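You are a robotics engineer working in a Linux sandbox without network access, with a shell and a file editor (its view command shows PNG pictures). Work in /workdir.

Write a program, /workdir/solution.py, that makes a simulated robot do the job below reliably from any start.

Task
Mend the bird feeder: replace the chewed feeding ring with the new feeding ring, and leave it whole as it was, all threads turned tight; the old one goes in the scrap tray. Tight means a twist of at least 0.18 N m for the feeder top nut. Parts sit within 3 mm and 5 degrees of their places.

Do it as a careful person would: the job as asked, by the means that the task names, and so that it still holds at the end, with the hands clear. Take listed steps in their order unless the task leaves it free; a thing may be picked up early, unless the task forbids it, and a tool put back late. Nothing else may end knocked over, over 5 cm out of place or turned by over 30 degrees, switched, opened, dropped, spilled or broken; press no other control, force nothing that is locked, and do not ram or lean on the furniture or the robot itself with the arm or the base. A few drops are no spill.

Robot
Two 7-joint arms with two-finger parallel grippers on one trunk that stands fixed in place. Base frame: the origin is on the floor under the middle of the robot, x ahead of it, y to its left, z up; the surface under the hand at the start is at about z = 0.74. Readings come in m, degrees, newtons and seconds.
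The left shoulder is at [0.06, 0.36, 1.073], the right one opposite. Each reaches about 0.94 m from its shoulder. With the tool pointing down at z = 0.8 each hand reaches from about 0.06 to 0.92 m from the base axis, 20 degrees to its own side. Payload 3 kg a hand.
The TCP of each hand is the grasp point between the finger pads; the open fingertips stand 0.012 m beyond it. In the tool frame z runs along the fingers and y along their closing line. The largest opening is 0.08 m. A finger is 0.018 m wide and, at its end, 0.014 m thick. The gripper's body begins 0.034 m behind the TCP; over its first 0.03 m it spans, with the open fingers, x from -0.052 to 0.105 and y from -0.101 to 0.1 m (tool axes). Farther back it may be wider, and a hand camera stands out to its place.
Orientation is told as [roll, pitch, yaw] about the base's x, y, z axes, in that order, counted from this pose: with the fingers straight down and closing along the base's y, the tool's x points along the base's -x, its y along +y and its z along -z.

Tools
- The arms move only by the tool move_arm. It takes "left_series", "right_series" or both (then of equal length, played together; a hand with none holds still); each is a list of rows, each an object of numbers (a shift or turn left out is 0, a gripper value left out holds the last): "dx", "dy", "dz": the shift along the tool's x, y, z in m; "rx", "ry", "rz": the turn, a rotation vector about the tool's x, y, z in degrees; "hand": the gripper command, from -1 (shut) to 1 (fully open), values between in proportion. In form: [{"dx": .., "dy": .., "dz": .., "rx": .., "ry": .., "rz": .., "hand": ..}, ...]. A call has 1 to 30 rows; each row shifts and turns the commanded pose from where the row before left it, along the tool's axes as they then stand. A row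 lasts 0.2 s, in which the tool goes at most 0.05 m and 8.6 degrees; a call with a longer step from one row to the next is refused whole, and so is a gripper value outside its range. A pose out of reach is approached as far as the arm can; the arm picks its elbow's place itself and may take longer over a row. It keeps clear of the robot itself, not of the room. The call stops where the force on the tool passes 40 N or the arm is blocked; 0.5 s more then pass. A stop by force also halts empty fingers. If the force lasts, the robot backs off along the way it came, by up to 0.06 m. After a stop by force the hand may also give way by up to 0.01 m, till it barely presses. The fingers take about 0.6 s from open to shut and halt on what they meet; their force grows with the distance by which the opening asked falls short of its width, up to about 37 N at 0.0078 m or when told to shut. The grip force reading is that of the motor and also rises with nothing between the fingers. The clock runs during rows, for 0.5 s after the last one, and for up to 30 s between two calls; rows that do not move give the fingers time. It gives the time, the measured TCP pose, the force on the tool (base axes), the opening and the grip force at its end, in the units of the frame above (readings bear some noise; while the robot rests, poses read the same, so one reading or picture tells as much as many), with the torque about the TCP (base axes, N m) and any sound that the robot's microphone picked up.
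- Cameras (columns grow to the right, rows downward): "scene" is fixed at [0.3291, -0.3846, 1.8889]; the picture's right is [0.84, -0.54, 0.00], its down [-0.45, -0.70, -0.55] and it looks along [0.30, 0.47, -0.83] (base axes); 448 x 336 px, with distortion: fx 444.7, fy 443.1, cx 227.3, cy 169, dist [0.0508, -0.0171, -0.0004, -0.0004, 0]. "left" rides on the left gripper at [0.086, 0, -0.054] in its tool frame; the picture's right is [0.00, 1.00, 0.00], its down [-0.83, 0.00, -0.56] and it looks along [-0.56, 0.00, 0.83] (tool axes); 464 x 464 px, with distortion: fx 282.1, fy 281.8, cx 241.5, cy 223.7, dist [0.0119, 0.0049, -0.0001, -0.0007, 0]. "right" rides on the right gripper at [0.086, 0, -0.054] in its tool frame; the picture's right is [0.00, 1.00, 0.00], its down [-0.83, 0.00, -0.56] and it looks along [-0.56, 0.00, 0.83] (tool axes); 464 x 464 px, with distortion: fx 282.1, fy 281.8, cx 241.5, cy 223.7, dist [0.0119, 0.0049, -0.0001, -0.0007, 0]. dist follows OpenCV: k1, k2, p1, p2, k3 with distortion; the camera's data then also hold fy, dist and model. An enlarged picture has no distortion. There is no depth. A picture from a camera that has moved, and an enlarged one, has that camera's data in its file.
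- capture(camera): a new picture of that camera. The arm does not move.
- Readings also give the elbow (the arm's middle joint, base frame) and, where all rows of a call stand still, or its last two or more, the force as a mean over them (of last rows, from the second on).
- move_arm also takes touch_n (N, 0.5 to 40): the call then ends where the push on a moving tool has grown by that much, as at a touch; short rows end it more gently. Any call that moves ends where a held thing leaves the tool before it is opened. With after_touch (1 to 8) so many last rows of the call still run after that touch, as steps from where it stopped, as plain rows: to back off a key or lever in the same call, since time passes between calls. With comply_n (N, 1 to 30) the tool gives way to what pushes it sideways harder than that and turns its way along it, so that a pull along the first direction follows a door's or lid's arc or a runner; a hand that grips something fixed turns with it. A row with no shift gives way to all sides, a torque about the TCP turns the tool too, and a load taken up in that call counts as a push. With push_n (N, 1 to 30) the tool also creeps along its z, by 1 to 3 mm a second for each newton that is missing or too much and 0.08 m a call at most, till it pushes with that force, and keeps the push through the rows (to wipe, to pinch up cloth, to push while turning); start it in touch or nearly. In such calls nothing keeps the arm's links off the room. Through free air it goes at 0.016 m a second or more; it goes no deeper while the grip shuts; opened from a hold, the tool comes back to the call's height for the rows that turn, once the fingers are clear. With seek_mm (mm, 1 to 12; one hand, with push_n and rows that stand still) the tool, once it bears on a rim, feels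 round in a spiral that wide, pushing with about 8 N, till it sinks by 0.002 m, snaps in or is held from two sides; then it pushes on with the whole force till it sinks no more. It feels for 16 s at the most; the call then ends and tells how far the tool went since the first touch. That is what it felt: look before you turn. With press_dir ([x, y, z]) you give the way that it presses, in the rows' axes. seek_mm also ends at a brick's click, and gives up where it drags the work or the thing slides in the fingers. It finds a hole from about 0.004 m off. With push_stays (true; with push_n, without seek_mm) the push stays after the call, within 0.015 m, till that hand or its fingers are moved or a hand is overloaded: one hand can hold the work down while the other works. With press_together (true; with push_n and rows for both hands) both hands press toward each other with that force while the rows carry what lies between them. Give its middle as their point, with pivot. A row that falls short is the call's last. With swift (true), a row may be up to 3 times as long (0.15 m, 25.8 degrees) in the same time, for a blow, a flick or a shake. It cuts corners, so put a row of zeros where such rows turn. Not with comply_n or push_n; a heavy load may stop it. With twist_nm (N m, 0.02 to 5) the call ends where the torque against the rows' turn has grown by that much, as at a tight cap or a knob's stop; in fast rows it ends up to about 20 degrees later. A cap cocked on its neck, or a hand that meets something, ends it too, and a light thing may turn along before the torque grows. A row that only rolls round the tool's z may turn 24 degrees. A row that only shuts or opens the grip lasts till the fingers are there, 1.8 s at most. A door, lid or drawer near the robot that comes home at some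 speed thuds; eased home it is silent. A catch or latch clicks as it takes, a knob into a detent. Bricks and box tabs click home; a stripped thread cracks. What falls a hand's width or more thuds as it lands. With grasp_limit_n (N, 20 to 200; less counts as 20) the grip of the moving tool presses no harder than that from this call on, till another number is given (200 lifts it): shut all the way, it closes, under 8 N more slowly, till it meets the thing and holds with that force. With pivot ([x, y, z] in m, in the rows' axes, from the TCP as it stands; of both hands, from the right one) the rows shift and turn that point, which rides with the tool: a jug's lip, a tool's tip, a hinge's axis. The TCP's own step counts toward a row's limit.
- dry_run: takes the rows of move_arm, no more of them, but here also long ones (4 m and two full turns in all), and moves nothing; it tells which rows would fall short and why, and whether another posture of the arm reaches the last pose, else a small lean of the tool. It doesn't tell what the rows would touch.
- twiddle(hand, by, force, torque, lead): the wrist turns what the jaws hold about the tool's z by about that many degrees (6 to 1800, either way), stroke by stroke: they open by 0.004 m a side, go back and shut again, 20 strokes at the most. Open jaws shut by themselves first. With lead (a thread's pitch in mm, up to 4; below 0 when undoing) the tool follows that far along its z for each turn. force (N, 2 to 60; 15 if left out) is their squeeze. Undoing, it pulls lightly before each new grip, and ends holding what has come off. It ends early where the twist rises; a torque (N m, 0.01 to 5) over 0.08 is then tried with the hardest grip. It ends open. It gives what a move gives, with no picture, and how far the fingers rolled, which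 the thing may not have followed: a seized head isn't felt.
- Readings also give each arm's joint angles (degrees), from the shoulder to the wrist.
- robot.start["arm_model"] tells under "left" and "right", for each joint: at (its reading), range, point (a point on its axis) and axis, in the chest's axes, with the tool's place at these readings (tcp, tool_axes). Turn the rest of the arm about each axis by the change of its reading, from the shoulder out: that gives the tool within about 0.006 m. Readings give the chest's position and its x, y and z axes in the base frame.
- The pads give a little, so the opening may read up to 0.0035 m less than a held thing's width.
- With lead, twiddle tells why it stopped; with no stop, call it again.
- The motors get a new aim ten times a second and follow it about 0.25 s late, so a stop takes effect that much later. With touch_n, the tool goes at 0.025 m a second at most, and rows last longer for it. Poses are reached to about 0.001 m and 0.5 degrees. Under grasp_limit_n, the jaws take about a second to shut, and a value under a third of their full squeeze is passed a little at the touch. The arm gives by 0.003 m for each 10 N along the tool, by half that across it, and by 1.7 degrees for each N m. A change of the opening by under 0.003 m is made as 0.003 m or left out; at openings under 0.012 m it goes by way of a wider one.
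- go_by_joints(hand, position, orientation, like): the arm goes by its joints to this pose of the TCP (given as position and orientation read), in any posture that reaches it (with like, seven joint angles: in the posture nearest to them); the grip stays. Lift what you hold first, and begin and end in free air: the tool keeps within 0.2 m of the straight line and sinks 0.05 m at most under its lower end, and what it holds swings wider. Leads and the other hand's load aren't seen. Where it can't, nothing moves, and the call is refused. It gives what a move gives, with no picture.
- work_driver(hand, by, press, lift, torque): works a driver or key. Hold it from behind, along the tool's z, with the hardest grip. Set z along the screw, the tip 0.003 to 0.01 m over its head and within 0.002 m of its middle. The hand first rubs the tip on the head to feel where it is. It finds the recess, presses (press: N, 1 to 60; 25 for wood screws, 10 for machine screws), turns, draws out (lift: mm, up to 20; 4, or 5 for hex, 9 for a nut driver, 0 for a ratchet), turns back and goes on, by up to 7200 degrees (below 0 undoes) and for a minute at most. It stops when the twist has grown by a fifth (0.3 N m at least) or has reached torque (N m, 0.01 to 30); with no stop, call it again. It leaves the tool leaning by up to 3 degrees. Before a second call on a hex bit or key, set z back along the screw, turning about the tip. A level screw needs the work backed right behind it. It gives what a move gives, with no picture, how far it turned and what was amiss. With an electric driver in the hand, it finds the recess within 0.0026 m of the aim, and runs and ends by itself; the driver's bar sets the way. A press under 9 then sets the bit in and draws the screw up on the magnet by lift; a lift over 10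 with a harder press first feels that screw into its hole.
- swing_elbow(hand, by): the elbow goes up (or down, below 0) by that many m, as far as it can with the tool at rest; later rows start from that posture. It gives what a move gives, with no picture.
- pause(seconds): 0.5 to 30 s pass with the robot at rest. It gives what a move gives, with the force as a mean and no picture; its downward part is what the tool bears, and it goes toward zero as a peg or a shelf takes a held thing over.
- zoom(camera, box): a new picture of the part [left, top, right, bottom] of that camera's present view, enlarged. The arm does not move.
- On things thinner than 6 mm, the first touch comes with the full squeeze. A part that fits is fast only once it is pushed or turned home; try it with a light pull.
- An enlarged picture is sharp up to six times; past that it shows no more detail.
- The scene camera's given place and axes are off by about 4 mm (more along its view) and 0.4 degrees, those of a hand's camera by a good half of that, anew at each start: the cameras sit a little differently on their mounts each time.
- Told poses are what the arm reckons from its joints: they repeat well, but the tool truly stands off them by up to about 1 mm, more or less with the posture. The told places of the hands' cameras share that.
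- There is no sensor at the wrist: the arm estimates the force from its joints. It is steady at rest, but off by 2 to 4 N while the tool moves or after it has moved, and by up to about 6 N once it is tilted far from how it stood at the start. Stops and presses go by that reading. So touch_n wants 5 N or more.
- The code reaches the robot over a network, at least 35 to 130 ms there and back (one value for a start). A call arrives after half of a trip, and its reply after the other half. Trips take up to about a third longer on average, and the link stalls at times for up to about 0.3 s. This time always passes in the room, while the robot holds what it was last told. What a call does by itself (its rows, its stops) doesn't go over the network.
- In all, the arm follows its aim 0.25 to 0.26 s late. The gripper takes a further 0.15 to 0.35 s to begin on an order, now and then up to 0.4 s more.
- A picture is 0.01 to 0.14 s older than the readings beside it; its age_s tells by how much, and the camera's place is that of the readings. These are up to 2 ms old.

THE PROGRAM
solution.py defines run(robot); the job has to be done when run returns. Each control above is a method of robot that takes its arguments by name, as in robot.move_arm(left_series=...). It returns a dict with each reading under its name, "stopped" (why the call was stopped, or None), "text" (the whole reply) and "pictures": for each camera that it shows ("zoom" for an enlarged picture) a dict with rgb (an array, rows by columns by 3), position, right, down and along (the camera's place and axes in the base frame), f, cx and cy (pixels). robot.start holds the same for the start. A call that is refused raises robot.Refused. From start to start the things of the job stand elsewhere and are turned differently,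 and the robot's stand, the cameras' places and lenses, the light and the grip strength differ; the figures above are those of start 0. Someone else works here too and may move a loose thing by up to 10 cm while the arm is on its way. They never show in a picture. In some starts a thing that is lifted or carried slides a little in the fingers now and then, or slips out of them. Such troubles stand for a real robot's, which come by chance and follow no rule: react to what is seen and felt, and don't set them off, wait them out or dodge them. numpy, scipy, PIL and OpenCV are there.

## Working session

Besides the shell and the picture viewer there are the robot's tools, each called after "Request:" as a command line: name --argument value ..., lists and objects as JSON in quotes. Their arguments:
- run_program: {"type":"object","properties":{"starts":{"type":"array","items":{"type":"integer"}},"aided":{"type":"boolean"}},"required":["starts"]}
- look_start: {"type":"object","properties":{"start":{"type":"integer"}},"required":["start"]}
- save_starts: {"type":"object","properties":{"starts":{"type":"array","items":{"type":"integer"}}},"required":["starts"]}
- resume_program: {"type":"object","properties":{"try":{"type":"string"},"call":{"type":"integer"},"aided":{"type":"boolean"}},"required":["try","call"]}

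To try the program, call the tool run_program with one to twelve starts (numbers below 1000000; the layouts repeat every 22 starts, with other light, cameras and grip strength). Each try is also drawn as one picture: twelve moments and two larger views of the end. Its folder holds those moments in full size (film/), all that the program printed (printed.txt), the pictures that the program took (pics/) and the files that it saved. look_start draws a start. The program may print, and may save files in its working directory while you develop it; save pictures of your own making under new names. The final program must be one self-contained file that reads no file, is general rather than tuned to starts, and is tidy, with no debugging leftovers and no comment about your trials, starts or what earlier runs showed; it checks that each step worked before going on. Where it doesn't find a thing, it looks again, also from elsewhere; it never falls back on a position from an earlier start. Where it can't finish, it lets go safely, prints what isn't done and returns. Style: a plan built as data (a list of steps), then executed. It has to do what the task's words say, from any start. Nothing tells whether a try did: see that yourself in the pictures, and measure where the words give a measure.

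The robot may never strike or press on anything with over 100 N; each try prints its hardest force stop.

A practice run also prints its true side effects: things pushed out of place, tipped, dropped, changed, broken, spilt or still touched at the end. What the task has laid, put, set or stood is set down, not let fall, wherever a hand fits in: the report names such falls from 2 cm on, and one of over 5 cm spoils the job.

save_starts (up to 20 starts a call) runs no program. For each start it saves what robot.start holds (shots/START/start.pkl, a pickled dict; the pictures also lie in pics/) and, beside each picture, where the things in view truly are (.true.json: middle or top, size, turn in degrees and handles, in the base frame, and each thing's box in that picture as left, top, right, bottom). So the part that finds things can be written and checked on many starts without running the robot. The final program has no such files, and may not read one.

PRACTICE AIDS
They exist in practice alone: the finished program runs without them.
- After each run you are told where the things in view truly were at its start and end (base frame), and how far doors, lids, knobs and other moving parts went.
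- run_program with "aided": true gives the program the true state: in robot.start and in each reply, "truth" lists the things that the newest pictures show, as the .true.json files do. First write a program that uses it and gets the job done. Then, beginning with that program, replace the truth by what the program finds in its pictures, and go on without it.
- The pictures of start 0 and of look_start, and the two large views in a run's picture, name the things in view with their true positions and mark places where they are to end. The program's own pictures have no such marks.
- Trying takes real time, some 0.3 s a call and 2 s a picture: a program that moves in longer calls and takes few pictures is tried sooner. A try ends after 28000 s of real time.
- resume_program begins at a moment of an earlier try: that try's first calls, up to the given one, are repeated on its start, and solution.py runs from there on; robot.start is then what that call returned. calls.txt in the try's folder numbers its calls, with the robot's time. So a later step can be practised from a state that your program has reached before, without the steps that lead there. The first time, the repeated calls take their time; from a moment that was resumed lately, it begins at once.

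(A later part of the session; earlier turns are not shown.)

```bash
cd /workdir/dev; cat src/60_job.py
```

```text
# ---------------------------------------------------------------- the work

PITCH, THREAD = 0.00125, 0.007   # the nut's rise in a turn, and from its seat to where it comes free
TWIST = 0.35                     # N m; well over the 0.18 asked for, as the wrist's reading is rough
PRESS = 15                       # N; holds the feeder down on the table against that twist
# Where to try next, from the spot that was measured, when a part does not go in.
SEEK = [np.zeros(3)] * 2 + list(around(0.0012, 0.0, np.arange(5) * 0.8 * np.pi))


class Job(Bench):
    """The steps of the job. Each one starts from whatever state the bench is in, so it can be tried again."""

    # -- taking and putting down

    def holder(self, name):
        return next((hand for hand in self.hands if hand.part == name), None)

    def way_to(self, name, hands, grips):
        """The first of the grips in which one of the hands can take the part, or None."""
        without = self.stack if name in self.stack else [name]
        ways = (self.approach(hands, grip, self.at[name], without, 0.003) for grip in grips)
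        return next(filter(None, ways), None)

    def come_to(self, name, way):
        """Bring an open hand round a part. False if the part was not where it was thought to be."""
        hand, mounted = way.hand, name in self.stack
        self.clear_for(hand)
        if hand.opening < 0.078:
            hand.open()
        if not hand.mount_error and not self.examine(hand, name):
            self.search(hand, name)
            return False
        if mounted and not self.check_feeder(hand, way.stance.standoff):
            return False
        self.travel(hand, way.grip.stance(self.at[name], way.stance.yaw).standoff)
        moved = self.close_up(hand, name)
        if moved is None:
            self.search(hand, 'dish' if mounted else name)
        if moved is None or moved > 0.012:
            return False
        stance = way.grip.stance(self.at[name], way.stance.yaw)
        hand.go(stance.toward(hand.aim, 0.5), step=0.015)
        touched = hand.go(hand.corrected(stance), step=0.005, touch_n=9)
        if touched and np.linalg.norm(hand.pose.p - stance.pose.p) > 0.003:
            hand.go(stance.standoff, step=0.015)
            return False
        return True

    def check_feeder(self, hand, stance):
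        """Look at the feeder from over a stance. False if it had been moved."""
        self.travel(hand, stance.shifted(UP * max(0, self.level + 0.23 - stance.pose.p[2])))
        moved = self.close_up(hand, 'dish', 0.015)
        if moved is None:
            self.search(hand, 'dish')
        return moved is not None and moved < 0.015

    def pick_up(self, name, hand, grips):
        """Pick a part up, off the rod if it is on it: in one of the grips, or else in any. Gives the hand that has it."""
        for _ in range(6):
            if self.holder(name):
                return self.holder(name)
            if name in self.stack:
                self.make_way(name, self.at[name])
            way = self.way_to(name, [hand], grips)
            if not way and name not in self.stack:
                way = self.way_to(name, self.hands, any_grips(name, self.at[name].lean))
            NOTE('way', self, name, way)
            if not way:
                self.fetch_from_under_roof(name)
            elif self.come_to(name, way):
                way.hand.shut(name, way.grip)
                if not self.lift(way.hand):
                    way.hand.part = None
                    raise Trouble(f'the {name} does not come away')
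        raise Trouble(f'the hand did not get to the {name}')

    def fetch_from_under_roof(self, name):
        """Move a loose part that no hand can get at, with the roof out of the way meanwhile."""
        if name in self.stack or self.stack[-1] != 'roof' or self.off_axis(self.middle(name)) > 0.15:
            raise Trouble(f'no hand can get at the {name}')
        self.park('roof')
        self.park(name)
        self.mount('roof')

    def take(self, name, hand, grip):
        """Get a part into that hand and grip, by way of other grips and spots if it has fallen or is hemmed in."""
        for _ in range(5):
            holder = self.pick_up(name, hand, [grip])
            if holder is hand and hand.grip.like(grip):
                return
            self.put_aside(holder, holder.pose.p, (hand, grip))
        raise Trouble(f'the {name} cannot be held as it has to be')

    def make_way(self, name, pose):
        """Move a loose part that keeps the hand from holding a part at a pose on the feeder."""
        def free(*without):
            return self.approach(self.hands[:1], GRIPS[name], pose, [*self.stack, name, *without], 0.003)

        if not free() and not any(hand.part for hand in self.hands):
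            for other in GRIPS:
                if other not in self.stack and free(other):
                    return self.park(other)

    def lift(self, hand):
        """Raise the part just gripped until it is free. False, with the part back down, if it holds on."""
        name, start = hand.part, hand.aim
        mounted = name in self.stack
        axis = self.at['dish'].axis if mounted else UP
        if not mounted and self.on_rim(name):
            free = self.work_loose(hand)
        else:
            free = not hand.go(start.shifted(axis * 0.012), step=0.003, touch_n=6 if name == 'nut' and mounted else 12)
        if not free:
            hand.go(hand.corrected(start), step=0.003, touch_n=20)
            return False
        if mounted:
            self.stack.remove(name)
            hand.go(start.shifted(axis * (SEAT['tip'] + 0.018 - SEAT[name])), step=0.012)
        self.inspect(hand)
        return True

    def on_rim(self, name):
        """Whether a loose part leans on the rim of the dish, where it may be caught."""
        beyond = self.off_axis(self.middle(name)) - SHAPES['dish'].radius
        return 8 < self.at[name].lean < 50 and abs(beyond) < SHAPES[name].radius

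    def work_loose(self, hand):
        """Pull lightly at the part and twist it to and fro. True once it no longer takes the dish along."""
        slack, middle, pulled = hand.force[2], self.middle(hand.part, hand.load), hand.aim.shifted(UP * 0.009)
        for twist in (0, 12, -12, 20, -20, 0):
            hand.go(pulled.turned(middle, UP * twist), step=0.003, turn=6)
            if hand.force[2] > slack - 5:
                hand.go(hand.aim.shifted(UP * 0.01), step=0.003)
                if hand.force[2] > slack - 5:
                    return True
        return False

    def lower(self, hand, stance, axis, force):
        """Lower the tool along an axis toward a stance until its part touches. Gives how far short it stays."""
        def over():
            return (hand.pose.p - stance.pose.p) @ axis

        if over() < 0.012 or not hand.go(hand.corrected(stance.shifted(axis * 0.008)), step=0.005, touch_n=force + 2):
            hand.go(hand.aim.shifted(axis * (-over() - 0.009)), step=0.002, touch_n=force)
        NOTE('lowered', self, hand, over())
        return over()

    def let_go(self, hand, pose):
        """Open the fingers, draw back, and see whether the part has stayed at a pose."""
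        name = hand.part
        self.note(name, pose)
        hand.open(hand.grip.width + 0.014)
        hand.go(hand.aim.standoff, step=0.015)
        hand.open()
        if self.close_up(hand, name) is None:
            if name in self.stack:
                self.stack.remove(name)
            self.search(hand, name)

    def set_down(self, hand, spot, without=(), also=None):
        """Carry the part to a spot on the table or in the tray and release it. False if something is in the way."""
        name = hand.part
        way = self.approach([hand], landing(name, hand.grip)[1], spot, [name, *without], 0.002, True, also)
        if not way:
            return False
        self.travel(hand, way.stance.shifted(UP * 0.03))
        with contextlib.suppress(Trouble):
            self.inspect(hand)
        if self.lower(hand, landing(name, hand.grip)[1].stance(spot, way.stance.yaw), UP, 6) > 0.006:
            hand.go(hand.aim.shifted(UP * 0.04), step=0.015)
            return False
        self.let_go(hand, upright(*hand.load.p[:2], spot.p[2]) if hand.load.lean < 30 else hand.load)
        return True

    def put_aside(self, hand, near, *takers):
        """Put the hand's part on a free spot of the table."""
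        tried = []
        for _ in range(3):
            spot = self.parking(hand, near, takers, tried)
            NOTE('spot', self, hand.part, spot)
            if self.set_down(hand, spot):
                return
            tried.append(spot.p)
        raise Trouble(f'the {hand.part} could not be set down')

    def park(self, name):
        """Put a part aside, to be mounted later."""
        hand, grip = self.hands[0], GRIPS[name]
        self.put_aside(self.pick_up(name, hand, [grip]), self.at['dish'].p - [0.08, 0, 0], (hand, grip))

    # -- the rings

    def ready_new_ring(self):
        """Move the new ring to where it can be held from the side, unless it stands so already."""
        name, hand = 'new ring', self.hands[0]
        if not self.holder(name) and self.gap(self.middle(name)[None], [name]) < 0.04 and not self.examine(hand, name):
            self.search(hand, name)
        if self.holder(name) or not self.approach([hand], GRIPS[name], self.at[name], [name], 0.01):
            holder = self.pick_up(name, hand, [RING_FROM_ABOVE])
            self.put_aside(holder, self.at['dish'].p + [0, 0.15 * hand.side, 0], (hand, GRIPS[name]))

    def tray_hand(self):
        return min(self.hands, key=lambda h: np.linalg.norm(self.at['tray'].p - h.arm.points[0]))

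    def take_old_ring_off(self):
        """Stand the old ring on the table, if possible within reach of the hand nearest to the tray."""
        holder = self.pick_up('old ring', self.hands[0], [GRIPS['old ring']])
        takers = [(hand, RING_FROM_ABOVE) for hand in (self.tray_hand(), holder)]
        self.put_aside(holder, (self.at['dish'].p + self.at['tray'].p) / 2, *takers)

    def in_tray(self):
        place = self.at['tray'].into(self.middle('old ring'))
        return bool(np.all(np.abs(place[:2]) < Tray.half[:2] - 0.02) and place[2] < Tray.floor + 0.032)

    def across_tray(self, yaw):
        """Whether fingers at that yaw would open along the tray's long side."""
        return abs(tool_axes(yaw)[:, 1] @ self.at['tray'].R[:, 0]) > 0.8

    def scrap_old_ring(self):
        hand = self.tray_hand()
        if hand.part or not self.in_tray():
            self.take('old ring', hand, RING_FROM_ABOVE)
            for stance in self.viewpoints(hand, self.at['tray'].p, 0.14)[:1]:
                self.travel(hand, stance)
            if self.close_up(hand, 'tray', 0.015) is None:
                self.search(hand, 'tray')
            floor = upright(*self.at['tray'].p[:2], self.level + Tray.floor)
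            if not self.set_down(hand, floor, ['tray'], self.across_tray) or not self.in_tray():
                raise Trouble('the old ring is not in the tray')
        self.rest(hand)

    # -- building up

    def rod_view(self, hand, yaw):
        """The stance from which the camera sees the rod's tip past, or through, the part."""
        stance = hand.grip.stance(self.seat('tip').shifted(UP * 0.025), yaw)
        return stance.shifted(-stance.pose.R[:, 0] * (0.08 if hand.grip.tilt < 45 else 0))

    def yaw_to_mount(self, hand):
        way = self.approach([hand], hand.grip, self.seat(hand.part), [*self.stack, hand.part], 0.002, True,
                            lambda yaw: self.can_stand(hand, self.rod_view(hand, yaw)))
        if not way:
            raise Trouble(f'the hand has no room to put the {hand.part} on')
        return way.stance.yaw

    def aim_at_rod(self, hand, yaw):
        """Hold the part over the feeder and measure the rod's tip. Gives the pose that the part is to take."""
        name = hand.part
        for _ in range(4):
            tip = self.seat('tip')
            self.travel(hand, self.rod_view(hand, yaw))
            self.inspect(hand)
            view = hand.look(tip.out(around(0.035 if hand.grip.tilt < 45 else 0.025, 0.0, CIRCLE)))
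            others = self.things(['rod'])
            rough = locate(view, [(SHAPES['tip'], 0.0)], [tip], others, 0.012, (0.002, 0.0005, 0.01, 1))
            NOTE('seen', self, 'tip', rough)
            if rough:
                self.note('dish', self.at['dish'].shifted((rough.p - tip.p) * [1, 1, 0]))
                goal = self.seat(name)
                if name == 'tube':
                    ring = locate(view, self.group('new ring'), [self.seat('new ring')], self.things(['new ring']),
                                  0.002, (0.001, 0.0005, 0.01, 1))
                    NOTE('seen', self, 'new ring', ring)
                    if ring:
                        goal = goal.shifted((ring.p - self.seat('new ring').p) * [1, 1, 0])
                return goal
            self.search(hand, 'dish')
        raise Trouble('the rod does not show')

    def thread_on(self, hand, height=0.0):
        """Put the part over the rod and down to that height over its seat."""
        name, yaw = hand.part, self.yaw_to_mount(hand)
        for attempt, offset in enumerate(SEEK):
            if attempt % 3 != 2 and (attempt < 2 or self.over_rod(hand)):
                goal = self.aim_at_rod(hand, yaw)
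            aim = goal.shifted(offset + goal.axis * height)
            catch = {'tube': 0.008, 'new ring': 0.008}.get(name, SEAT['tip'] + 0.002 - SEAT[name] - height)
            ready = hand.grip.stance(aim.shifted(aim.axis * (catch + 0.005)), yaw)
            if self.over_rod(hand):
                hand.go(ready.shifted(aim.axis * ((hand.pose.p - ready.pose.p) @ aim.axis)), step=0.02)
                if hand.go(hand.corrected(ready.shifted(aim.axis * 0.006)), step=0.005, touch_n=9):
                    hand.go(hand.aim.shifted(UP * 0.01), step=0.005)
            hand.settle(ready, 0.0004)
            over = self.slide_down(hand, aim)
            if over > 0.0028 and abs(over - catch) < 0.004:
                hand.feel_in(-aim.axis)
                over = aim.into(self.inspect(hand).p)[2]
                NOTE('felt', over)
                if 0.0028 < over < catch - 0.004:
                    over = self.slide_down(hand, aim)
            if over < 0.0028:
                return
            hand.go(hand.aim.shifted(aim.axis * max(0.006, catch + 0.005 - over)), step=0.005)
            if attempt % 3 == 0:
                hand.go(hand.grip.stance(self.seat('tip').shifted(UP * 0.025), yaw), step=0.012)
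        raise Trouble(f'the {name} does not go onto the rod')

    def slide_down(self, hand, goal):
        """Lower the part toward a pose until it touches. Gives how far over that pose it stays."""
        over = self.lower(hand, hand.grip.stance(goal, hand.aim.yaw), goal.axis, 7)
        return over if abs(over) < 0.0015 else goal.into(self.inspect(hand).p)[2]

    def over_rod(self, hand):
        return self.seat('tip').into(hand.load.p)[2] > 0.004

    def check_seated(self, name):
        place = self.seat(name).into(self.at[name].p)
        askew = angle(self.at[name].axis, self.at['dish'].axis)
        NOTE('seated', self, name, place, askew)
        if np.linalg.norm(place[:2]) > 0.003 or abs(place[2]) > 0.003 or askew > 3:
            raise Trouble(f'the {name} does not sit in its place')

    def mount(self, name):
        """Put a part in its place on the feeder."""
        hand = self.hands[0]
        self.make_way(name, self.seat(name))
        self.take(name, hand, GRIPS[name])
        self.thread_on(hand)
        self.stack.append(name)
        self.let_go(hand, hand.load)
        self.check_seated(name)

    # -- the nut

    def stroke_range(self, hand):
        """The longest run of yaws through which the hand can turn the nut."""
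        points, best, run = hand_points(0.04), [], []
        for yaw in range(-240, 150, 10):
            stance = GRIPS['nut'].stance(self.seat('nut'), yaw)
            reach = hand.arm.reach(stance)
            free = reach and reach[0] > 8 and self.clearance(stance.pose.out(points), [*self.stack, 'nut']) > 0.005
            run = run + [yaw] if free else []
            best = max(best, run, key=len)
        if len(best) < 8:
            raise Trouble('the hand has no room to turn the nut')
        return best[0], best[-1]

    def come_to_nut(self):
        for _ in range(5):
            way = self.way_to('nut', self.hands[:1], [GRIPS['nut']])
            if way and self.come_to('nut', way):
                return
        raise Trouble('the hand did not get to the nut')

    def nut_gap(self, hand):
        """Measure, with the fingers open round it, how far the nut stands over the roof."""
        nut = self.at['nut']
        view = hand.look(nut.out(np.vstack([around(0.034, z, CIRCLE) for z in (-0.02, 0.02)])))
        for name, lifts in (('roof', [0]), ('nut', np.arange(-0.003, 0.0031, 0.001))):
            guesses = [self.at[name].shifted(UP * lift) for lift in lifts]
            pose = locate(view, self.group(name), guesses, self.things([name]), 0.005, (0.002, 0.002, 0.5, 1))
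            NOTE('seen', self, name, pose)
            if not pose:
                raise Trouble('the nut is not between the fingers')
            if name == 'roof':
                self.note('dish', self.at['dish'].shifted(pose.p - self.at['roof'].p))
            self.at[name] = Pose(pose.p, self.at['dish'].R)
        gap = self.at['roof'].into(self.at['nut'].p)[2] - (SEAT['nut'] - SEAT['roof'])
        NOTE('gap', self, gap)
        return gap

    def new_grip(self, hand, yaw, measure):
        """Let go of the nut, turn back to a yaw and grip it again. Gives its gap if that is to be measured."""
        hand.open(0.042)
        hand.roll_to(yaw)
        gap = self.nut_gap(hand) if measure else None
        hand.settle(GRIPS['nut'].stance(self.at['nut'], yaw), 0.0007)
        hand.shut('nut', GRIPS['nut'])
        return gap

    def turn_nut(self, hand, yaw, **options):
        start = hand.aim.yaw
        stopped = hand.roll_to(yaw, (yaw - start) / 360 * PITCH, **options)
        self.at['nut'] = self.at['nut'].shifted(self.at['dish'].axis * (hand.stance.yaw - start) / 360 * PITCH)
        return stopped

    def unscrew(self):
        hand = self.hands[0]
        if 'nut' not in self.stack:
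            return
        self.come_to_nut()
        low, high = self.stroke_range(hand)
        for stroke in range(int(2 * THREAD / PITCH * 360 / (high - low))):
            gap = self.new_grip(hand, low, stroke % 3 == 0)
            if gap is not None and gap < 0.0012:
                self.turn_nut(hand, low + 40, turn=8, push_n=PRESS)
                self.turn_nut(hand, high, push_n=4)
            else:
                self.turn_nut(hand, high)
            if self.seat('nut').into(self.at['nut'].p)[2] > THREAD + 0.0003 and self.lift(hand):
                return
        raise Trouble('the nut does not come off')

    def screw_on(self):
        hand = self.hands[0]
        low, high = self.stroke_range(hand)
        if 'roof' not in self.stack:
            self.mount('roof')
        if 'nut' in self.stack:
            self.come_to_nut()
        else:
            self.take('nut', hand, GRIPS['nut'])
            self.thread_on(hand, THREAD)
            self.stack.append('nut')
            self.at['nut'] = hand.load
            self.turn_nut(hand, low, turn=12, push_n=5)
        idle = []
        for stroke in range(int(2 * THREAD / PITCH * 360 / (high - low))):
            guess = self.seat('nut').into(self.at['nut'].p)[2]
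            gap = self.new_grip(hand, high, stroke % 2 == 0 or guess < 0.003)
            free_run = ((guess if gap is None else gap) - 0.0011) / PITCH * 360
            if free_run > 20:
                self.turn_nut(hand, max(low, high - free_run), push_n=6)
                idle.append(hand.torque[2])
            if self.tighten(hand, low, np.median(idle) if idle else 0.15):
                hand.open(0.042)
                gap = self.nut_gap(hand)
                hand.go(hand.aim.shifted(UP * 0.07), step=0.015)
                if gap > 0.0012:
                    raise Trouble('the nut binds before it is down')
                return
        raise Trouble('the nut does not get tight')

    def tighten(self, hand, low, idle):
        """Turn on slowly, pressing the feeder down so that it stays put. True once the nut is tight.

        idle is the twist that the wrist reads while the nut runs free.
        """
        twists = []
        while hand.aim.yaw > low + 10:
            if twists:
                stopped = self.turn_nut(hand, hand.aim.yaw - 4, turn=3, push_n=PRESS)
            else:
                stopped = self.turn_nut(hand, max(low, hand.aim.yaw - 100), turn=5, push_n=PRESS, twist_nm=0.25)
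            twists.append(0.25 if stopped else hand.torque[2] - idle)
            NOTE('twists', np.round(twists, 2), round(idle, 2))
            if min(twists[-2:]) > TWIST and len(twists) > 1 or len(twists) > 10 and np.median(twists) > 0.75 * TWIST:
                self.turn_nut(hand, hand.aim.yaw - 4, turn=3, push_n=PRESS)
                return True
            if max(twists[-3:]) < 0.22:
                twists = []
        return False

    # -- the end

    def check_whole(self):
        """See that the feeder stands whole, and draw the hands back."""
        hand = self.hands[0]
        if not self.check_feeder(hand, plain(*(self.at['dish'].p + [-0.08, 0, 0.25]))):
            raise Trouble('the feeder is not where it was')
        for name in ('roof', 'nut'):
            self.check_seated(name)
        for hand in self.hands:
            self.rest(hand)

    def empty(self, hand):
        """Leave a hand open and drawn back, with what it carried on the table."""
        if hand.part and hand.part not in self.stack:
            grip = GRIPS[hand.part]
            self.put_aside(hand, hand.pose.p, (self.hands[0], grip), (hand, grip))
        elif hand.opening < 0.078:
            hand.open()
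            hand.go(hand.aim.standoff, step=0.015)

    def recover(self):
        """Get back to a state from which a step can start over."""
        for hand in self.hands:
            if hand.wound and hand.pose.p[2] > self.level + 0.2:
                self.rest(hand)
            self.empty(hand)
            if hand.lost and hand.lost[0] not in self.stack:
                name, pose = hand.lost
                self.at[name] = upright(*pose.p[:2], self.level)
                self.search(hand, name)
            hand.lost = None

    def put_straight_down(self, hand):
        if hand.part and hand.part not in self.stack:
            hand.go(hand.aim.shifted(UP * (self.level - hand.pose.p[2])), step=0.005, touch_n=6)
            hand.part = None

    def give_up(self):
        """Put down whatever is held, and draw the hands back."""
        for hand, action in itertools.product(self.hands, (self.empty, self.put_straight_down, self.empty, self.rest)):
            with contextlib.suppress(Trouble, self.robot.Refused):
                action(hand)


PLAN = [
    ('find the things', Job.survey),
    ('check the camera on the feeder', Job.measure_feeder),
    ('unscrew the nut', Job.unscrew),
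    ('put the nut aside', Job.park, 'nut'),
    ('take the roof off', Job.park, 'roof'),
    ('take the collar off', Job.park, 'collar'),
    ('get the new ring ready', Job.ready_new_ring),
    ('take the tube off', Job.park, 'tube'),
    ('take the chewed ring off', Job.take_old_ring_off),
    ('put the new ring on', Job.mount, 'new ring'),
    ('put the tube on', Job.mount, 'tube'),
    ('put the collar on', Job.mount, 'collar'),
    ('put the roof on', Job.mount, 'roof'),
    ('screw the nut on tight', Job.screw_on),
    ('put the chewed ring in the scrap tray', Job.scrap_old_ring),
    ('check the feeder', Job.check_whole),
]
TRIES = 5


def perform(job, step, arguments):
    """Do a step, starting it over after trouble. Gives the last trouble, or None if it worked."""
    trouble = None
    for _ in range(TRIES):
        try:
            if trouble:
                job.recover()
            step(job, *arguments)
            return None
        except (Trouble, job.robot.Refused) as error:
            trouble = error
            print(f'Trouble: {trouble}.')
    return trouble


def run(robot):
    job = Job(robot)
    for index, (title, step, *arguments) in enumerate(PLAN):
        NOTE('step', job, title)
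        if perform(job, step, arguments):
            job.give_up()
            print('Not done: ' + '; '.join(title for title, *_ in PLAN[index:]) + '.')
            return
    print('The feeder is mended and the chewed ring is in the scrap tray.')
```

```bash
cd /workdir/dev; cat src/20_shapes.py src/45_grips.py src/50_bench.py
```

```text
# ---------------------------------------------------------------- the things

class Turned:
    """A solid of revolution, given by its half section as (radius, height) corners in mm.

    The first `rims` corners show as edges in a picture. It may come to rest at any of its `leans`.
    """
    GRAIN = 0.00025
    least_edges = 0.33

    def __init__(self, colour, rims, section, leans=(0,), clear=False):
        self.colour, self.rims, self.leans, self.clear = colour, rims, leans, clear
        self.section = np.array(section) / 1000
        self.radius, self.height = self.section.max(0)
        self.size = np.hypot(self.radius, self.height / 2)
        body = np.zeros((int(self.height / self.GRAIN) + 4, int(self.radius / self.GRAIN) + 4), np.uint8)
        cv2.fillPoly(body, [np.round(self.section / self.GRAIN + [0, 1]).astype(np.int32)], 1)
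        self.core = cv2.erode(body, np.ones((5, 5), np.uint8))
        self.sides = list(zip(self.section, np.roll(self.section, -1, axis=0)))

    def resting(self, lean, yaw=0.0):
        """Its pose when it leans that much on a level top, with its middle over the origin."""
        R = spin(UP * np.radians(yaw)) @ spin([0, np.radians(lean), 0])
        depth = np.max(self.section @ [np.hypot(*R[:2, 2]), -R[2, 2]])
        return Pose(UP * depth - R[:, 2] * [1, 1, 0] * self.height / 2, R)

    def rests(self):
        yaws = range(0, 180, 10) if self.clear else range(0, 360, 20)   # the clear tube is the same from either end
        return [self.resting(lean, yaw) for lean in self.leans for yaw in (yaws if lean % 180 else [0])]

    def blocks(self, points):
        """Which points lie inside the opaque material."""
        row = np.clip(points[..., 2] / self.GRAIN + 1.5, 0, self.core.shape[0] - 1).astype(int)
        col = np.clip(np.hypot(points[..., 0], points[..., 1]) / self.GRAIN + 0.5, 0, self.core.shape[1] - 1).astype(int)
        return (self.core[row, col] > 0) & (not self.clear)

    def distance(self, points):
        """How far points are from the solid, with its hollows taken as filled."""
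        here = np.column_stack([np.hypot(points[:, 0], points[:, 1]), points[:, 2]])
        gap = np.full(len(here), np.inf)
        for a, b in self.sides:
            near = a + np.clip((here - a) @ (b - a) / ((b - a) @ (b - a)), 0, 1)[:, None] * (b - a)
            gap = np.minimum(gap, np.linalg.norm(np.maximum(here - near, 0), axis=1))
        return np.maximum(gap, -here[:, 1])

    def edges(self, eye):
        """Points on the rims, and on the outline as seen from the eye, with their tangents."""
        points, tangents = [], []
        for r, z in self.section[:self.rims]:
            angles = np.linspace(0, 2 * np.pi, int(np.clip(r * 1800, 24, 90)), endpoint=False)
            points.append(around(r, z, angles))
            tangents.append(around(1.0, 0.0, angles + np.pi / 2))
        for (r0, z0), (r1, z1) in self.sides[:self.rims - 1]:
            if z1 - z0 < 0.005:
                continue
            graze = (r0 + (r1 - r0) * (eye[2] - z0) / (z1 - z0)) / (np.hypot(*eye[:2]) + 1e-9)
            for side in (-1, 1) if abs(graze) < 0.9 else ():
                bearing = np.arctan2(eye[1], eye[0]) + side * np.arccos(graze)
                a, b = around(r0, z0, bearing), around(r1, z1, bearing)
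                share = np.linspace(0.1, 0.9, int(np.clip((z1 - z0) * 400, 4, 14)))[:, None]
                points.append(a + share * (b - a))
                tangents.append(np.tile(unit(b - a), (len(share), 1)))
        return np.vstack(points), np.vstack(tangents)

    def corners(self):
        return np.vstack([around(r, z, np.arange(36) * np.pi / 18) for r, z in self.section])

    def skin(self, pitch):
        """Points all over the surface, about a pitch apart."""
        points = []
        for a, b in self.sides:
            count = max(1, round(np.linalg.norm(b - a) / pitch))
            for r, z in a + (np.arange(count)[:, None] + 0.5) / count * (b - a):
                points.append(around(r, z, np.linspace(0, 2 * np.pi, int(2 * np.pi * r / pitch) + 3)[1:]))
        return np.vstack(points)


class Tray:
    """The scrap tray: a shallow box with its long side along x."""
    colour, clear, radius, height, floor = 'steel', False, 0.085, 0.03, 0.004
    least_edges = 0.7
    half = np.array([0.064, 0.054, 0.0])

    def rests(self):
        return [Pose(np.zeros(3), spin(UP * np.radians(yaw))) for yaw in range(0, 180, 15)]

    def blocks(self, points):
        return np.zeros(points.shape[:-1], bool)

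    def distance(self, points):
        return np.linalg.norm(np.maximum(np.abs(points) - self.half - UP * self.height, 0), axis=1)

    def edges(self, eye):
        run = np.linspace(-0.8, 0.8, 14)
        long, short = lattice(run, [-1, 1], [0]), lattice([-1, 1], run, [0])
        tangents = np.repeat(np.eye(3)[:2], len(long), axis=0)
        return np.vstack([long, short]) * self.half + UP * self.height, tangents

    def skin(self, pitch):
        run = np.linspace(-0.95, 0.95, int(0.13 / pitch) + 2)
        return lattice(run, run, [0]) * self.half + UP * self.height


RING_SECTION = [(28.1, 0), (28.05, 35.9), (25.8, 35.9), (24.6, 28.3), (20.3, 28.3), (20.5, 0)]
SHAPES = {
    'dish': Turned('black', 2, [(77.7, 0), (84.4, 17.6), (81, 17.6), (76, 8), (0, 8), (0, 0)]),
    'rod': Turned('any', 3, [(4, 0), (4, 151.2), (3, 153.2), (0, 153.2), (0, 0)]),
    'tip': Turned('any', 2, [(4, 0), (3, 2), (0, 2), (0, 0)]),
    'old ring': Turned('pale green', 5, RING_SECTION, (0, 22, 90, 180)),
    'new ring': Turned('green', 5, RING_SECTION, (0, 22, 90, 180)),
    'tube': Turned('any', 4, [(24.35, 0), (24.35, 80), (21.2, 80), (21.2, 0)], (0, 90), clear=True),
    'collar': Turned('red', 6, [(16.5, 0), (19.2, 0), (20.8, 5.9), (26.9, 5.9), (26.9, 17.8), (4.4, 17.8),
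                                (4.4, 5.9), (16.5, 5.9)], (0, 90, 180)),
    'roof': Turned('copper', 6, [(71.1, 0), (71.1, 1.4), (29.4, 24.5), (12.9, 24.5), (12.9, 43.4), (4.4, 43.4),
                                 (4.4, 22), (28, 22), (68, 0)], (0, 144)),
    'nut': Turned('brass', 4, [(4.2, 0), (13.5, 0), (13.1, 15.5), (10, 20.4), (0, 23), (0, 0)], (0, 90, 158)),
    'tray': Tray(),
}
# Height of each part's foot over the foot of the dish when the feeder is whole.
SEAT = {'dish': 0.0, 'rod': 0.008, 'tip': 0.1592, 'old ring': 0.008, 'new ring': 0.008, 'tube': 0.036,
        'collar': 0.110, 'roof': 0.106, 'nut': 0.150}
# Hue range in degrees, saturation range, brightness range.
COLOURS = {
    'any': ((0, 360), (0, 1), (0, 1)),
    'wood': ((15, 70), (0.12, 0.68), (0.16, 1)),
    'black': ((0, 360), (0, 1), (0, 0.38)),
    'steel': ((175, 275), (0.04, 0.55), (0.1, 1)),
    'green': ((85, 175), (0.35, 1), (0.04, 1)),
    'pale green': ((60, 185), (0.1, 0.75), (0.08, 1)),
    'red': ((330, 378), (0.3, 1), (0.12, 1)),
    'copper': ((3, 42), (0.3, 1), (0.12, 1)),
    'brass': ((20, 75), (0.25, 1), (0.1, 1)),
}


# ---------------------------------------------------------------- grips

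# The rod stands too tall for a hand over the rings and the tube, so these are held from the side.
GRIPS = {
    'nut': Grip.standing(0, 0.014, 0, 0.0255),
    'roof': Grip.standing(0, 0.0385, 0, 0.0245),
    'collar': Grip.standing(0, 0.0195, 0, 0.0525),
    'tube': Grip.standing(65, 0.063, 0.0035, 0.047),
    'old ring': Grip.standing(65, 0.036, 0.0035, 0.0555),
    'new ring': Grip.standing(65, 0.036, 0.0035, 0.0555),
}
RING_FROM_ABOVE = Grip.standing(0, 0.026, 0, 0.0555)
TILTS = (0, -25, 25, 48, 65)
# Where along its axis a loose part is taken when its usual grip cannot be had.
WAIST = {'nut': 0.012, 'roof': 0.0385, 'collar': 0.014, 'tube': 0.055, 'old ring': 0.028, 'new ring': 0.028}


def landing(name, grip):
    """How to put down a part held like that so that it stands, or else comes nearest to standing.

    Gives (the degrees by which it falls short of that, a grip whose part is the spot on the table).
    """
    shape, hand, options = SHAPES[name], hand_points(grip.width + 0.014), []
    corners = grip.held.out(shape.corners())
    for tilt in range(-25, 66):
        R = tool_axes(0, tilt)
        lean, foot, lowest = angle(R @ grip.held.axis, UP), np.min(corners @ R[2]), np.min(hand @ R[2])
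        rest = 0 if lean < 25 else 90 if abs(lean - 90) < 10 else 180
        spot = R @ grip.held.out(UP * shape.height / 2) * [1, 1, 0] + UP * min(foot, lowest)
        cost = rest + abs(lean - rest) + 4000 * max(0, foot - lowest)
        options.append((cost, Grip(tilt, Pose(-spot, R).inverse(), grip.width)))
    return min(options, key=first)


def any_grips(name, lean):
    """Grips across a loose part that lies at a lean, with those first after which it can be stood up."""
    shape, width, grips = SHAPES[name], GRIPS[name].width, []
    on_end = not 10 < lean < 170
    for yaw, tilt in itertools.product(range(0, 360, 360 if on_end else 45 if lean > 140 else 180), TILTS):
        part = shape.resting(180 * round(lean / 180) if on_end else lean, yaw)
        waist = part.out(UP * WAIST[name])
        for rise in np.arange(0, shape.height - waist[2] + 0.003 if on_end else 0.005, 0.001):
            tool = Pose(waist + UP * rise, tool_axes(0, tilt))
            hand = tool.out(hand_points(width + 0.01))
            if hand[:, 2].min() > 0.002 and shape.distance(part.into(hand)).min() > 0:
                grips.append(Grip(tilt, tool.inverse().carry(part), width))
                break
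    return sorted(grips, key=lambda grip: round(landing(name, grip)[0] / 20))


# ---------------------------------------------------------------- the bench: what is where

LOOKOUTS = [(0.42, 0.42), (0.62, 0.40), (0.60, 0.14), (0.42, 0.16)]
REST = (0.36, 0.46)
# From where a part is seen all round: yaws to choose from, tilt, height over the part's middle.
SIDES = [((-100, -130, -70), 0, 0.135), ((-10, -35, 15), 0, 0.095), ((75, 50, 95), 0, 0.095), ((110, 90, 70), 50, 0.125)]
# How far a guess may be off, as `fit` takes it.
STANDING, FALLEN = (0.01, 0.003, 1.5, 10), (0.01, 0.005, 8, 8)
CLOSE_UP, IN_HAND = (0.003, 0.002, 1.0, 3), (0.003, 0.003, 2.5, 1)
LOOKALIKE = {'dish': 'tray', 'tray': 'dish', 'old ring': 'new ring', 'new ring': 'old ring'}

Approach = namedtuple('Approach', 'merit hand grip stance')


class Bench:
    """Finds the things, keeps track of them, and plans where hands and parts have room."""

    def __init__(self, robot):
        self.robot = robot
        self.hands = [Hand(robot, 'left'), Hand(robot, 'right')]
        self.level, self.table = 0.74, None
        self.stack = ['dish', 'rod', 'old ring', 'tube', 'collar', 'roof', 'nut']
        self.at = {}

    # -- what is known

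    def things(self, without=()):
        poses = {**self.at, **{hand.part: hand.load for hand in self.hands if hand.part}}
        return [(SHAPES[name], pose) for name, pose in poses.items() if name not in without]

    def seat(self, name):
        dish = self.at['dish']
        return Pose(dish.out(UP * SEAT[name]), dish.R)

    def middle(self, name, pose=None):
        return (pose or self.at[name]).out(UP * SHAPES[name].height / 2)

    def off_axis(self, point):
        """How far a point is from the feeder's axis."""
        return np.linalg.norm(self.at['dish'].into(point)[:2])

    def ground(self, name, point):
        """The height of what a loose part at a point lies on: the floor of the dish or the tray, or the table."""
        for vessel, floor in (('dish', SEAT['rod']), ('tray', Tray.floor)):
            if name in GRIPS and vessel in self.at and np.linalg.norm((point - self.at[vessel].p)[:2]) < 0.06:
                return self.level + floor
        return self.level

    def members(self, name):
        return list(self.stack) if name == 'dish' else [name]

    def group(self, name):
        if name != 'dish':
            return [(SHAPES[name], 0.0)]
        shown = [n for n in self.stack if n in ('dish', 'rod') or n in self.stack[-2:]]
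        return [(SHAPES[n], self.at['dish'].into(self.at[n].p)[2] if n in self.at else SEAT[n]) for n in shown]

    def note(self, name, pose):
        """Record where a thing was seen; the dish takes its stack along. Gives how far it is from the record."""
        if pose.lean < 0.8:
            pose = Pose(pose.p, spin(UP * np.arctan2(pose.R[1, 0], pose.R[0, 0])))
        old = self.at.get(name)
        if name == 'dish':
            for n in self.stack[1:]:
                self.at[n] = pose.carry(old.inverse().carry(self.at[n]) if old else upright(0, 0, SEAT[n]))
        self.at[name] = pose
        return np.linalg.norm(pose.p - old.p) if old else np.inf

    # -- looking

    def lookout(self, hand, x, y):
        self.travel(hand, plain(x, y * hand.side, self.level + 0.32))
        return hand.look()

    def scene(self):
        return View(self.robot.capture(camera='scene')['pictures']['scene'])

    def guesses(self, name, points, lean=180):
        """The poses, up to a lean, that a thing may have on the table under one of the points."""
        rests = [rest for rest in SHAPES[name].rests() if rest.lean <= lean + 1]
        return [rest.shifted([*point[:2], self.ground(name, point)]) for point in points for rest in rests]

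    def spot_in(self, view, name, lean=180):
        """Look for a thing anywhere on the table. Gives (how clearly it shows, its pose), or None."""
        shape, group, others = SHAPES[name], self.group(name), self.things(self.members(name))
        spots, known = self.table.spots(2), self.things([*self.members(name), 'dish', 'tray'])
        if name in self.at:
            spots = likely_spots(view, shape, spots[self.table.distance(spots) > 0], known) + [self.middle(name)]
        else:
            spots = likely_spots(view, shape, spots, [])
        poses = [locate(view, group, self.guesses(name, spots, 0 if shape.clear else lean), others, 0.05, STANDING)]
        if shape.clear:   # on its side it is easily matched by the grain of the wood, so only the best spots count
            poses += [locate(view, group, self.guesses(name, [spot]), others, 0.02, STANDING) for spot in spots[:2]]
        if name in GRIPS and name in self.at:
            poses.append(locate(view, group, [self.seat(name)], others, 0.006, STANDING))
        poses = [pose for pose in poses if pose and not self.mistaken(name, pose)]
        return max(((agreement(view, group, pose, others)[0], pose) for pose in poses), key=first, default=None)

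    def mistaken(self, name, pose):
        """Whether a sighting lies on another thing that could pass for this one."""
        loose = [other for other in GRIPS if other != name and other not in self.stack]
        return any(np.linalg.norm((self.middle(name, pose) - self.middle(other))[:2]) < 1.2 * SHAPES[other].radius
                   for other in (loose if SHAPES[name].clear else [LOOKALIKE.get(name)]) if other in self.at)

    def support(self, name, pose, sightings):
        """How clearly the sightings, taken together, show a thing at that place."""
< truncated lines 292-312 >
...      self.note(name, max(sightings, key=lambda s: self.support(name, s[1], sightings))[1])
            NOTE('found', self, name, len(sightings), round(self.support(name, self.at[name], sightings), 2))
        self.table = Table(self.level, views, self.things())
        NOTE('map', self)
        self.hands.sort(key=lambda h: -h.side * (self.at['dish'].p[1] + self.at['new ring'].p[1]))

    def search(self, hand, name):
        """Find a thing that is not where it was. Clear sightings are followed up at once, faint ones at the end."""
        last, faint = self.at[name], []
        for view in self.views_for(hand, self.middle(name)):
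            sighting = self.spot_in(view, name)
            NOTE('sighted', self, name, sighting)
            if sighting:
                clarity, pose = sighting
                faint.append((clarity - max(0, np.linalg.norm((pose.p - last.p)[:2]) - 0.15), pose))
                if self.support(name, pose, faint) > 0.4 and self.confirm(hand, name, faint.pop()[1]):
                    return
        if not any(self.confirm(hand, name, pose) for _, pose in sorted(faint, key=first, reverse=True)[:3]):
            raise Trouble(f'the {name} is nowhere to be seen')

    def confirm(self, hand, name, pose):
        """Go and see whether a thing is at a pose, and if so, record it."""
        last = self.at[name]
        self.note(name, pose)
        if name in GRIPS:
            found = any(self.examine(h, name) for h in self.hands if not h.part)
        else:
            for stance in self.viewpoints(hand, pose.p, 0.26)[:1]:
                self.clear_for(hand)
                self.travel(hand, stance)
            found = self.close_up(hand, name, 0.02) is not None
        if not found:
            self.note(name, last)
        return found

    def views_for(self, hand, point):
        """Ever more views: from here, from over the point, from the lookouts, and from the scene camera."""
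        yield hand.look()
        for stance in self.viewpoints(hand, point, 0.26)[::4][:2]:
            self.clear_for(hand)
            self.travel(hand, stance)
            yield hand.look()
        for other in sorted(self.hands, key=lambda h: -h.side * point[1]):
            if not other.part:
                for x, y in sorted(LOOKOUTS, key=lambda s: np.hypot(point[0] - s[0], point[1] - s[1] * other.side)):
                    self.clear_for(other)
                    yield self.lookout(other, x, y)
            self.rest(other)
        yield self.scene()

    def viewpoints(self, hand, point, height):
        """Stances at a height over the table from which the camera looks down on a point, the handiest first."""
        tilt = hand.grip.tilt if hand.part else 0
        yaws = sorted(self.yaws(hand, tilt)[::2], key=lambda yaw: abs(yaw - hand.aim.yaw))
        stances = [plain(*point[:2], self.level + height, yaw, tilt) for yaw in yaws]
        stances = [s.shifted(s.pose.R[:, 0] * [-0.03, -0.03, 0]) for s in stances]
        return [s for s in stances if self.can_stand(hand, s)]

    def close_up(self, hand, name, radius=0.008):
        """Measure a thing where it is thought to be. Gives how far off it was, or None if it is not there."""
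        guess, group = self.at[name], self.group(name)
        view = hand.look(np.vstack([pose.out(shape.skin(0.01)) for shape, pose in placed(group, guess)]))
        pose = locate(view, group, [guess], self.things(self.members(name)), radius, CLOSE_UP)
        NOTE('seen', self, name, pose)
        return self.note(name, pose) if pose else None

    def inspect(self, hand):
        """Measure how the part sits in the fingers. Gives its pose."""
        name = hand.part
        view = hand.look(np.vstack([hand.load.out(SHAPES[name].skin(0.01)) - UP * sag for sag in (0, 0.005)]))
        for sags, tilts in (((-0.002, 0, 0.002, 0.005), (0,)), (np.arange(-0.006, 0.02, 0.003), range(-24, 25, 8))):
            guesses = [hand.pose.carry(Pose(np.zeros(3), spin([0, np.radians(tilt), 0]))).carry(hand.grip.held)
                       .shifted(-UP * sag) for sag in sags for tilt in tilts]
            pose = locate(view, self.group(name), guesses, self.things([name]), 0.004, IN_HAND)
            NOTE('held', self, hand, pose)
            if pose:
                hand.grip = hand.grip._replace(held=hand.pose.inverse().carry(pose))
                return pose
        raise Trouble(f'the {name} does not show between the fingers')

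    def views_round(self, hand, name):
        """Close views of a part from several sides; none if the hand cannot get to enough of them."""
        middle, stances = self.middle(name), []
        inward = unit((hand.arm.points[0] - middle) * [1, 1, 0])
        for yaws, tilt, height in SIDES:
            choice = [plain(*middle + UP * (height + rise) + inward * back, yaw * hand.side, tilt)
                      for back, rise, yaw in itertools.product((0, 0.05, 0.1), (0, 0.06), yaws)]
            choice = (s.shifted(s.pose.axis * [-0.08, -0.08, 0]) for s in choice)
            stances += itertools.islice((s for s in choice if self.can_stand(hand, s)), 1)
        if len(stances) < 3:
            return []
        self.clear_for(hand)
        views = []
        for stance in stances:
            with contextlib.suppress(OutOfReach):
                self.travel(hand, stance)
            views.append(hand.look(middle + around(SHAPES[name].size + 0.02, 0.0, CIRCLE)))
        return views

    def examine(self, hand, name):
        """Measure a part from several sides. False if it is not there.

        The first time, this also tells how the hand's camera really sits on its mount.
        """
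        shape, group, others = SHAPES[name], self.group(name), self.things([name])
        mounted, on_rod = name in self.stack, self.off_axis(self.middle(name)) < 0.02
        if on_rod and not mounted:
            self.at[name] = self.seat(name)
        views, slack = self.views_round(hand, name), STANDING if mounted else FALLEN
        guesses = [self.at[name].shifted(UP * lift) for lift in (-0.008, -0.004, 0, 0.004, 0.008)]
        guesses += [] if on_rod else self.guesses(name, [self.middle(name)])
        seen = [p for p in (locate(view, group, guesses, others, 0.025, slack) for view in views) if p]
        if len(seen) < 2:
            return False
        middle, results = np.median([self.middle(name, p) for p in seen], axis=0), []
        leans = [p.R for p in seen] + [p.R * [1, -1, -1] for p in seen if max(shape.leans) > 150 and not on_rod]
        for k, R in enumerate(leans):
            if any(angle(R[:, 2], other[:, 2]) < 10 for other in leans[:k]):
                continue
            pose, trial = Pose(middle - R[:, 2] * shape.height / 2, R), [copy.copy(view) for view in views]
            for reach in np.minimum((0.01, 0.005, 0.002), shape.radius / 3):
                pose, error = fit(trial, group, pose, others, slack, reach, not hand.mount_error)
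            clarities = np.sort([agreement(view, group, pose, others)[0] for view in trial])
            afloat = 0 if on_rod else abs(pose.out(shape.corners())[:, 2].min() - self.ground(name, middle))
            results.append((clarities.mean() - 20 * max(0, afloat - 0.002), clarities, pose, error))
        _, clarities, pose, error = max(results, key=first)
        NOTE('examined', self, name, hand, results, pose, error, views)
        if clarities[-3] < 0.4:
            return False
        hand.mount_error = error
        if mounted:
            self.note('dish', pose.carry(self.at[name].inverse()).carry(self.at['dish']))
        else:
            self.note(name, pose)
            self.stack += [name] * bool(on_rod)
        return True

    def measure_feeder(self):
        if not self.examine(self.hands[0], 'roof'):
            self.search(self.hands[0], 'dish')
            raise Trouble('the feeder is not where it was')
        dish = self.at['dish']
        self.level = self.table.level = dish.p[2] - SHAPES['dish'].resting(dish.lean).p[2]

    # -- room to move

    def gap(self, points, without=()):
        """How near points come to the known things. Hands come and go from above, so the room under one is taken."""
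        return min([0.06] + [shape.distance(pose.into(np.maximum(points, [-9, -9, pose.p[2]]))).min()
                             for shape, pose in self.things(without)
                             if np.linalg.norm(points[:, :2] - pose.p[:2], axis=1).min() < shape.radius + 0.1])

    def clearance(self, points, without=()):
        return min(self.gap(points, without), self.table.distance(points).min())

    def rest(self, hand):
        yaw, tilt = (110 * hand.side, hand.grip.tilt) if hand.part and hand.grip.tilt > 45 else (0, 0)
        stance = plain(REST[0], REST[1] * hand.side, self.level + 0.33, yaw, tilt)
        try:
            if np.linalg.norm(hand.pose.p - stance.pose.p) > 0.03:
                self.travel(hand, stance)
        except OutOfReach:
            if not hand.wound or hand.pose.p[2] < self.level + 0.2:
                raise
        if hand.wound:
            hand.unwind(stance)

    def clear_for(self, hand):
        """Draw the other hand back, and this one too if its arm has to unwind."""
        for other in self.hands:
            if other is not hand or other.wound:
                self.rest(other)

    def travel(self, hand, goal):
        """Go to a stance, over the known things on the way and round the unknown ones."""
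        points = hand.points()
        for detour in (0, 0.04, 0.08, 0.12):
            route = [hand.aim, *[hand.aim.toward(goal, 0.5).shifted([-detour, 0, 0])] * (detour > 0), goal]
            poses = [a.toward(b, k / 14).pose for a, b in zip(route, route[1:]) for k in range(15)]
            room = [self.table.distance(pose.out(points)).min() if self.table else 1 for pose in poses]
            if min(room) > min(0.025, room[0], room[-1]) - 0.006:
                break
        way = np.vstack([pose.out(np.vstack([points, WRIST])) - UP * pose.p[2] for pose in poses])
        height = max(min(hand.aim.pose.p[2], goal.pose.p[2]), self.level + 0.02 - way[:, 2].min())
        while height < self.level + 0.3 and self.gap(way + UP * height, [hand.part]) < 0.025:
            height += 0.01
        route = [s.shifted(UP * max(0, height - s.pose.p[2])) for s in route] + [goal]
        hand.go(*(b for a, b in zip([hand.aim, *route], route) if np.abs(hand.row(a, b)).max() > 1e-6),
                step=0.035 if hand.part else 0.045)

    def yaws(self, hand, tilt):
        return np.arange(80, 150, 10) * hand.side if tilt > 45 else np.arange(-180, 100, 15)

    def in_reach(self, hand, stance, above):
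        """Whether the arm gets to a stance with room for its wrist, and to a height above it."""
        reach = hand.arm.reach(stance)
        return bool(reach and reach[0] > 8 and reach[1][:, 2].min() > self.level + 0.015
                    and self.clearance(reach[1], [hand.part]) > 0.005 and hand.arm.reach(stance.shifted(UP * above)))

    def can_stand(self, hand, stance):
        """Whether the hand, with what it holds, can stand there in the free."""
        return (self.clearance(stance.pose.out(hand.points()), [hand.part]) > 0.015
                and self.in_reach(hand, stance, max(0.02, self.level + 0.26 - stance.pose.p[2])))

    def approach(self, hands, grip, pose, without, room=0.006, holding=False, also=None):
        """The best way for one of the hands to have a part at a pose in that grip (and pass a test), or None."""
        points, options = hand_points(grip.width + 0.014 if holding else 0.08), []
        for rank, hand in enumerate(hands):
            for yaw in self.yaws(hand, grip.tilt):
                misfit = np.linalg.norm(grip.misfit(pose, yaw))
                if misfit > 35:
                    continue
                stance = grip.stance(pose, yaw)
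                gap = min(self.clearance(s.pose.out(points), without) for s in (stance, stance.standoff))
                # A part that stays on its side is laid askew, so that it can be taken again from either end.
                liked = 110 * hand.side if grip.tilt > 45 else 45 if hand.part and hand.load.lean > 70 else 0
                if gap >= room and (holding or stance.pose.out(points)[:, 2].min() > self.level - 0.0005):
                    merit = min(gap, 0.03) - 0.0001 * abs(yaw - liked) - 0.0005 * misfit - 0.02 * rank
                    options.append(Approach(merit, hand, grip, stance))
        for option in sorted(options, key=lambda o: -o.merit):
            above = max(0.1, self.level + 0.24 - option.stance.pose.p[2])
            if self.in_reach(option.hand, option.stance, above) and (not also or also(option.stance.yaw)):
                return option
        return None

    def lanes(self, name):
        """The room that hand and wrist will need to hold the rings and the tube from the side, as points."""
        hand, lanes = self.hands[0], [np.array([[0, 0, 9.0]])]
        needs = [('new ring', self.seat('new ring'), self.stack)] * ('new ring' not in self.stack)
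        needs += [(n, self.at[n], [n]) for n in ('new ring', 'tube') if n != name and n not in self.stack]
        for part, pose, without in needs:
            way = self.approach([hand], GRIPS[part], pose, [*without, name])
            if way:
                lanes += [s.pose.out(hand_points(0.08)) for s in (way.stance, way.stance.standoff)]
                lanes.append(hand.arm.reach(way.stance)[1])
        return np.vstack(lanes)

    def parking(self, hand, near, takers, avoid=()):
        """A free spot near a point for the hand's part, where one of the takers (hand, grip) can have it later."""
        name = hand.part
        shape, lanes, spots = SHAPES[name], self.lanes(name), self.table.spots(4)
        short, grip = landing(name, hand.grip)
        room = self.table.room(spots)
        for thing, pose in self.things([name]):
            room = np.minimum(room, np.linalg.norm((spots - pose.p)[:, :2], axis=1) - thing.radius)
        for spot in avoid:
            room = np.minimum(room, np.linalg.norm(spots - spot, axis=1) - 0.03)
        room -= shape.radius if short < 45 else shape.size + 0.01
        cost = np.linalg.norm((spots - near)[:, :2], axis=1) - 2 * np.minimum(room, 0.06)
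        demands = [(0.025, lanes), (0.012, lanes), (0.012, lanes[:1])]
        for (margin, keep_clear), (taker, next_grip) in itertools.product(demands, takers):
            for spot in spots[room > margin][np.argsort(cost[room > margin])]:
                pose = upright(*spot)
                if (hand.arm.may_reach(spot) and taker.arm.may_reach(spot)
                        and shape.distance(pose.into(keep_clear)).min() > margin
                        and self.approach([hand], grip, pose, [name], margin, holding=True)
                        and self.approach([taker], next_grip, pose, [name], margin)):
                    return pose
        raise Trouble(f'there is no free spot for the {name}')
```

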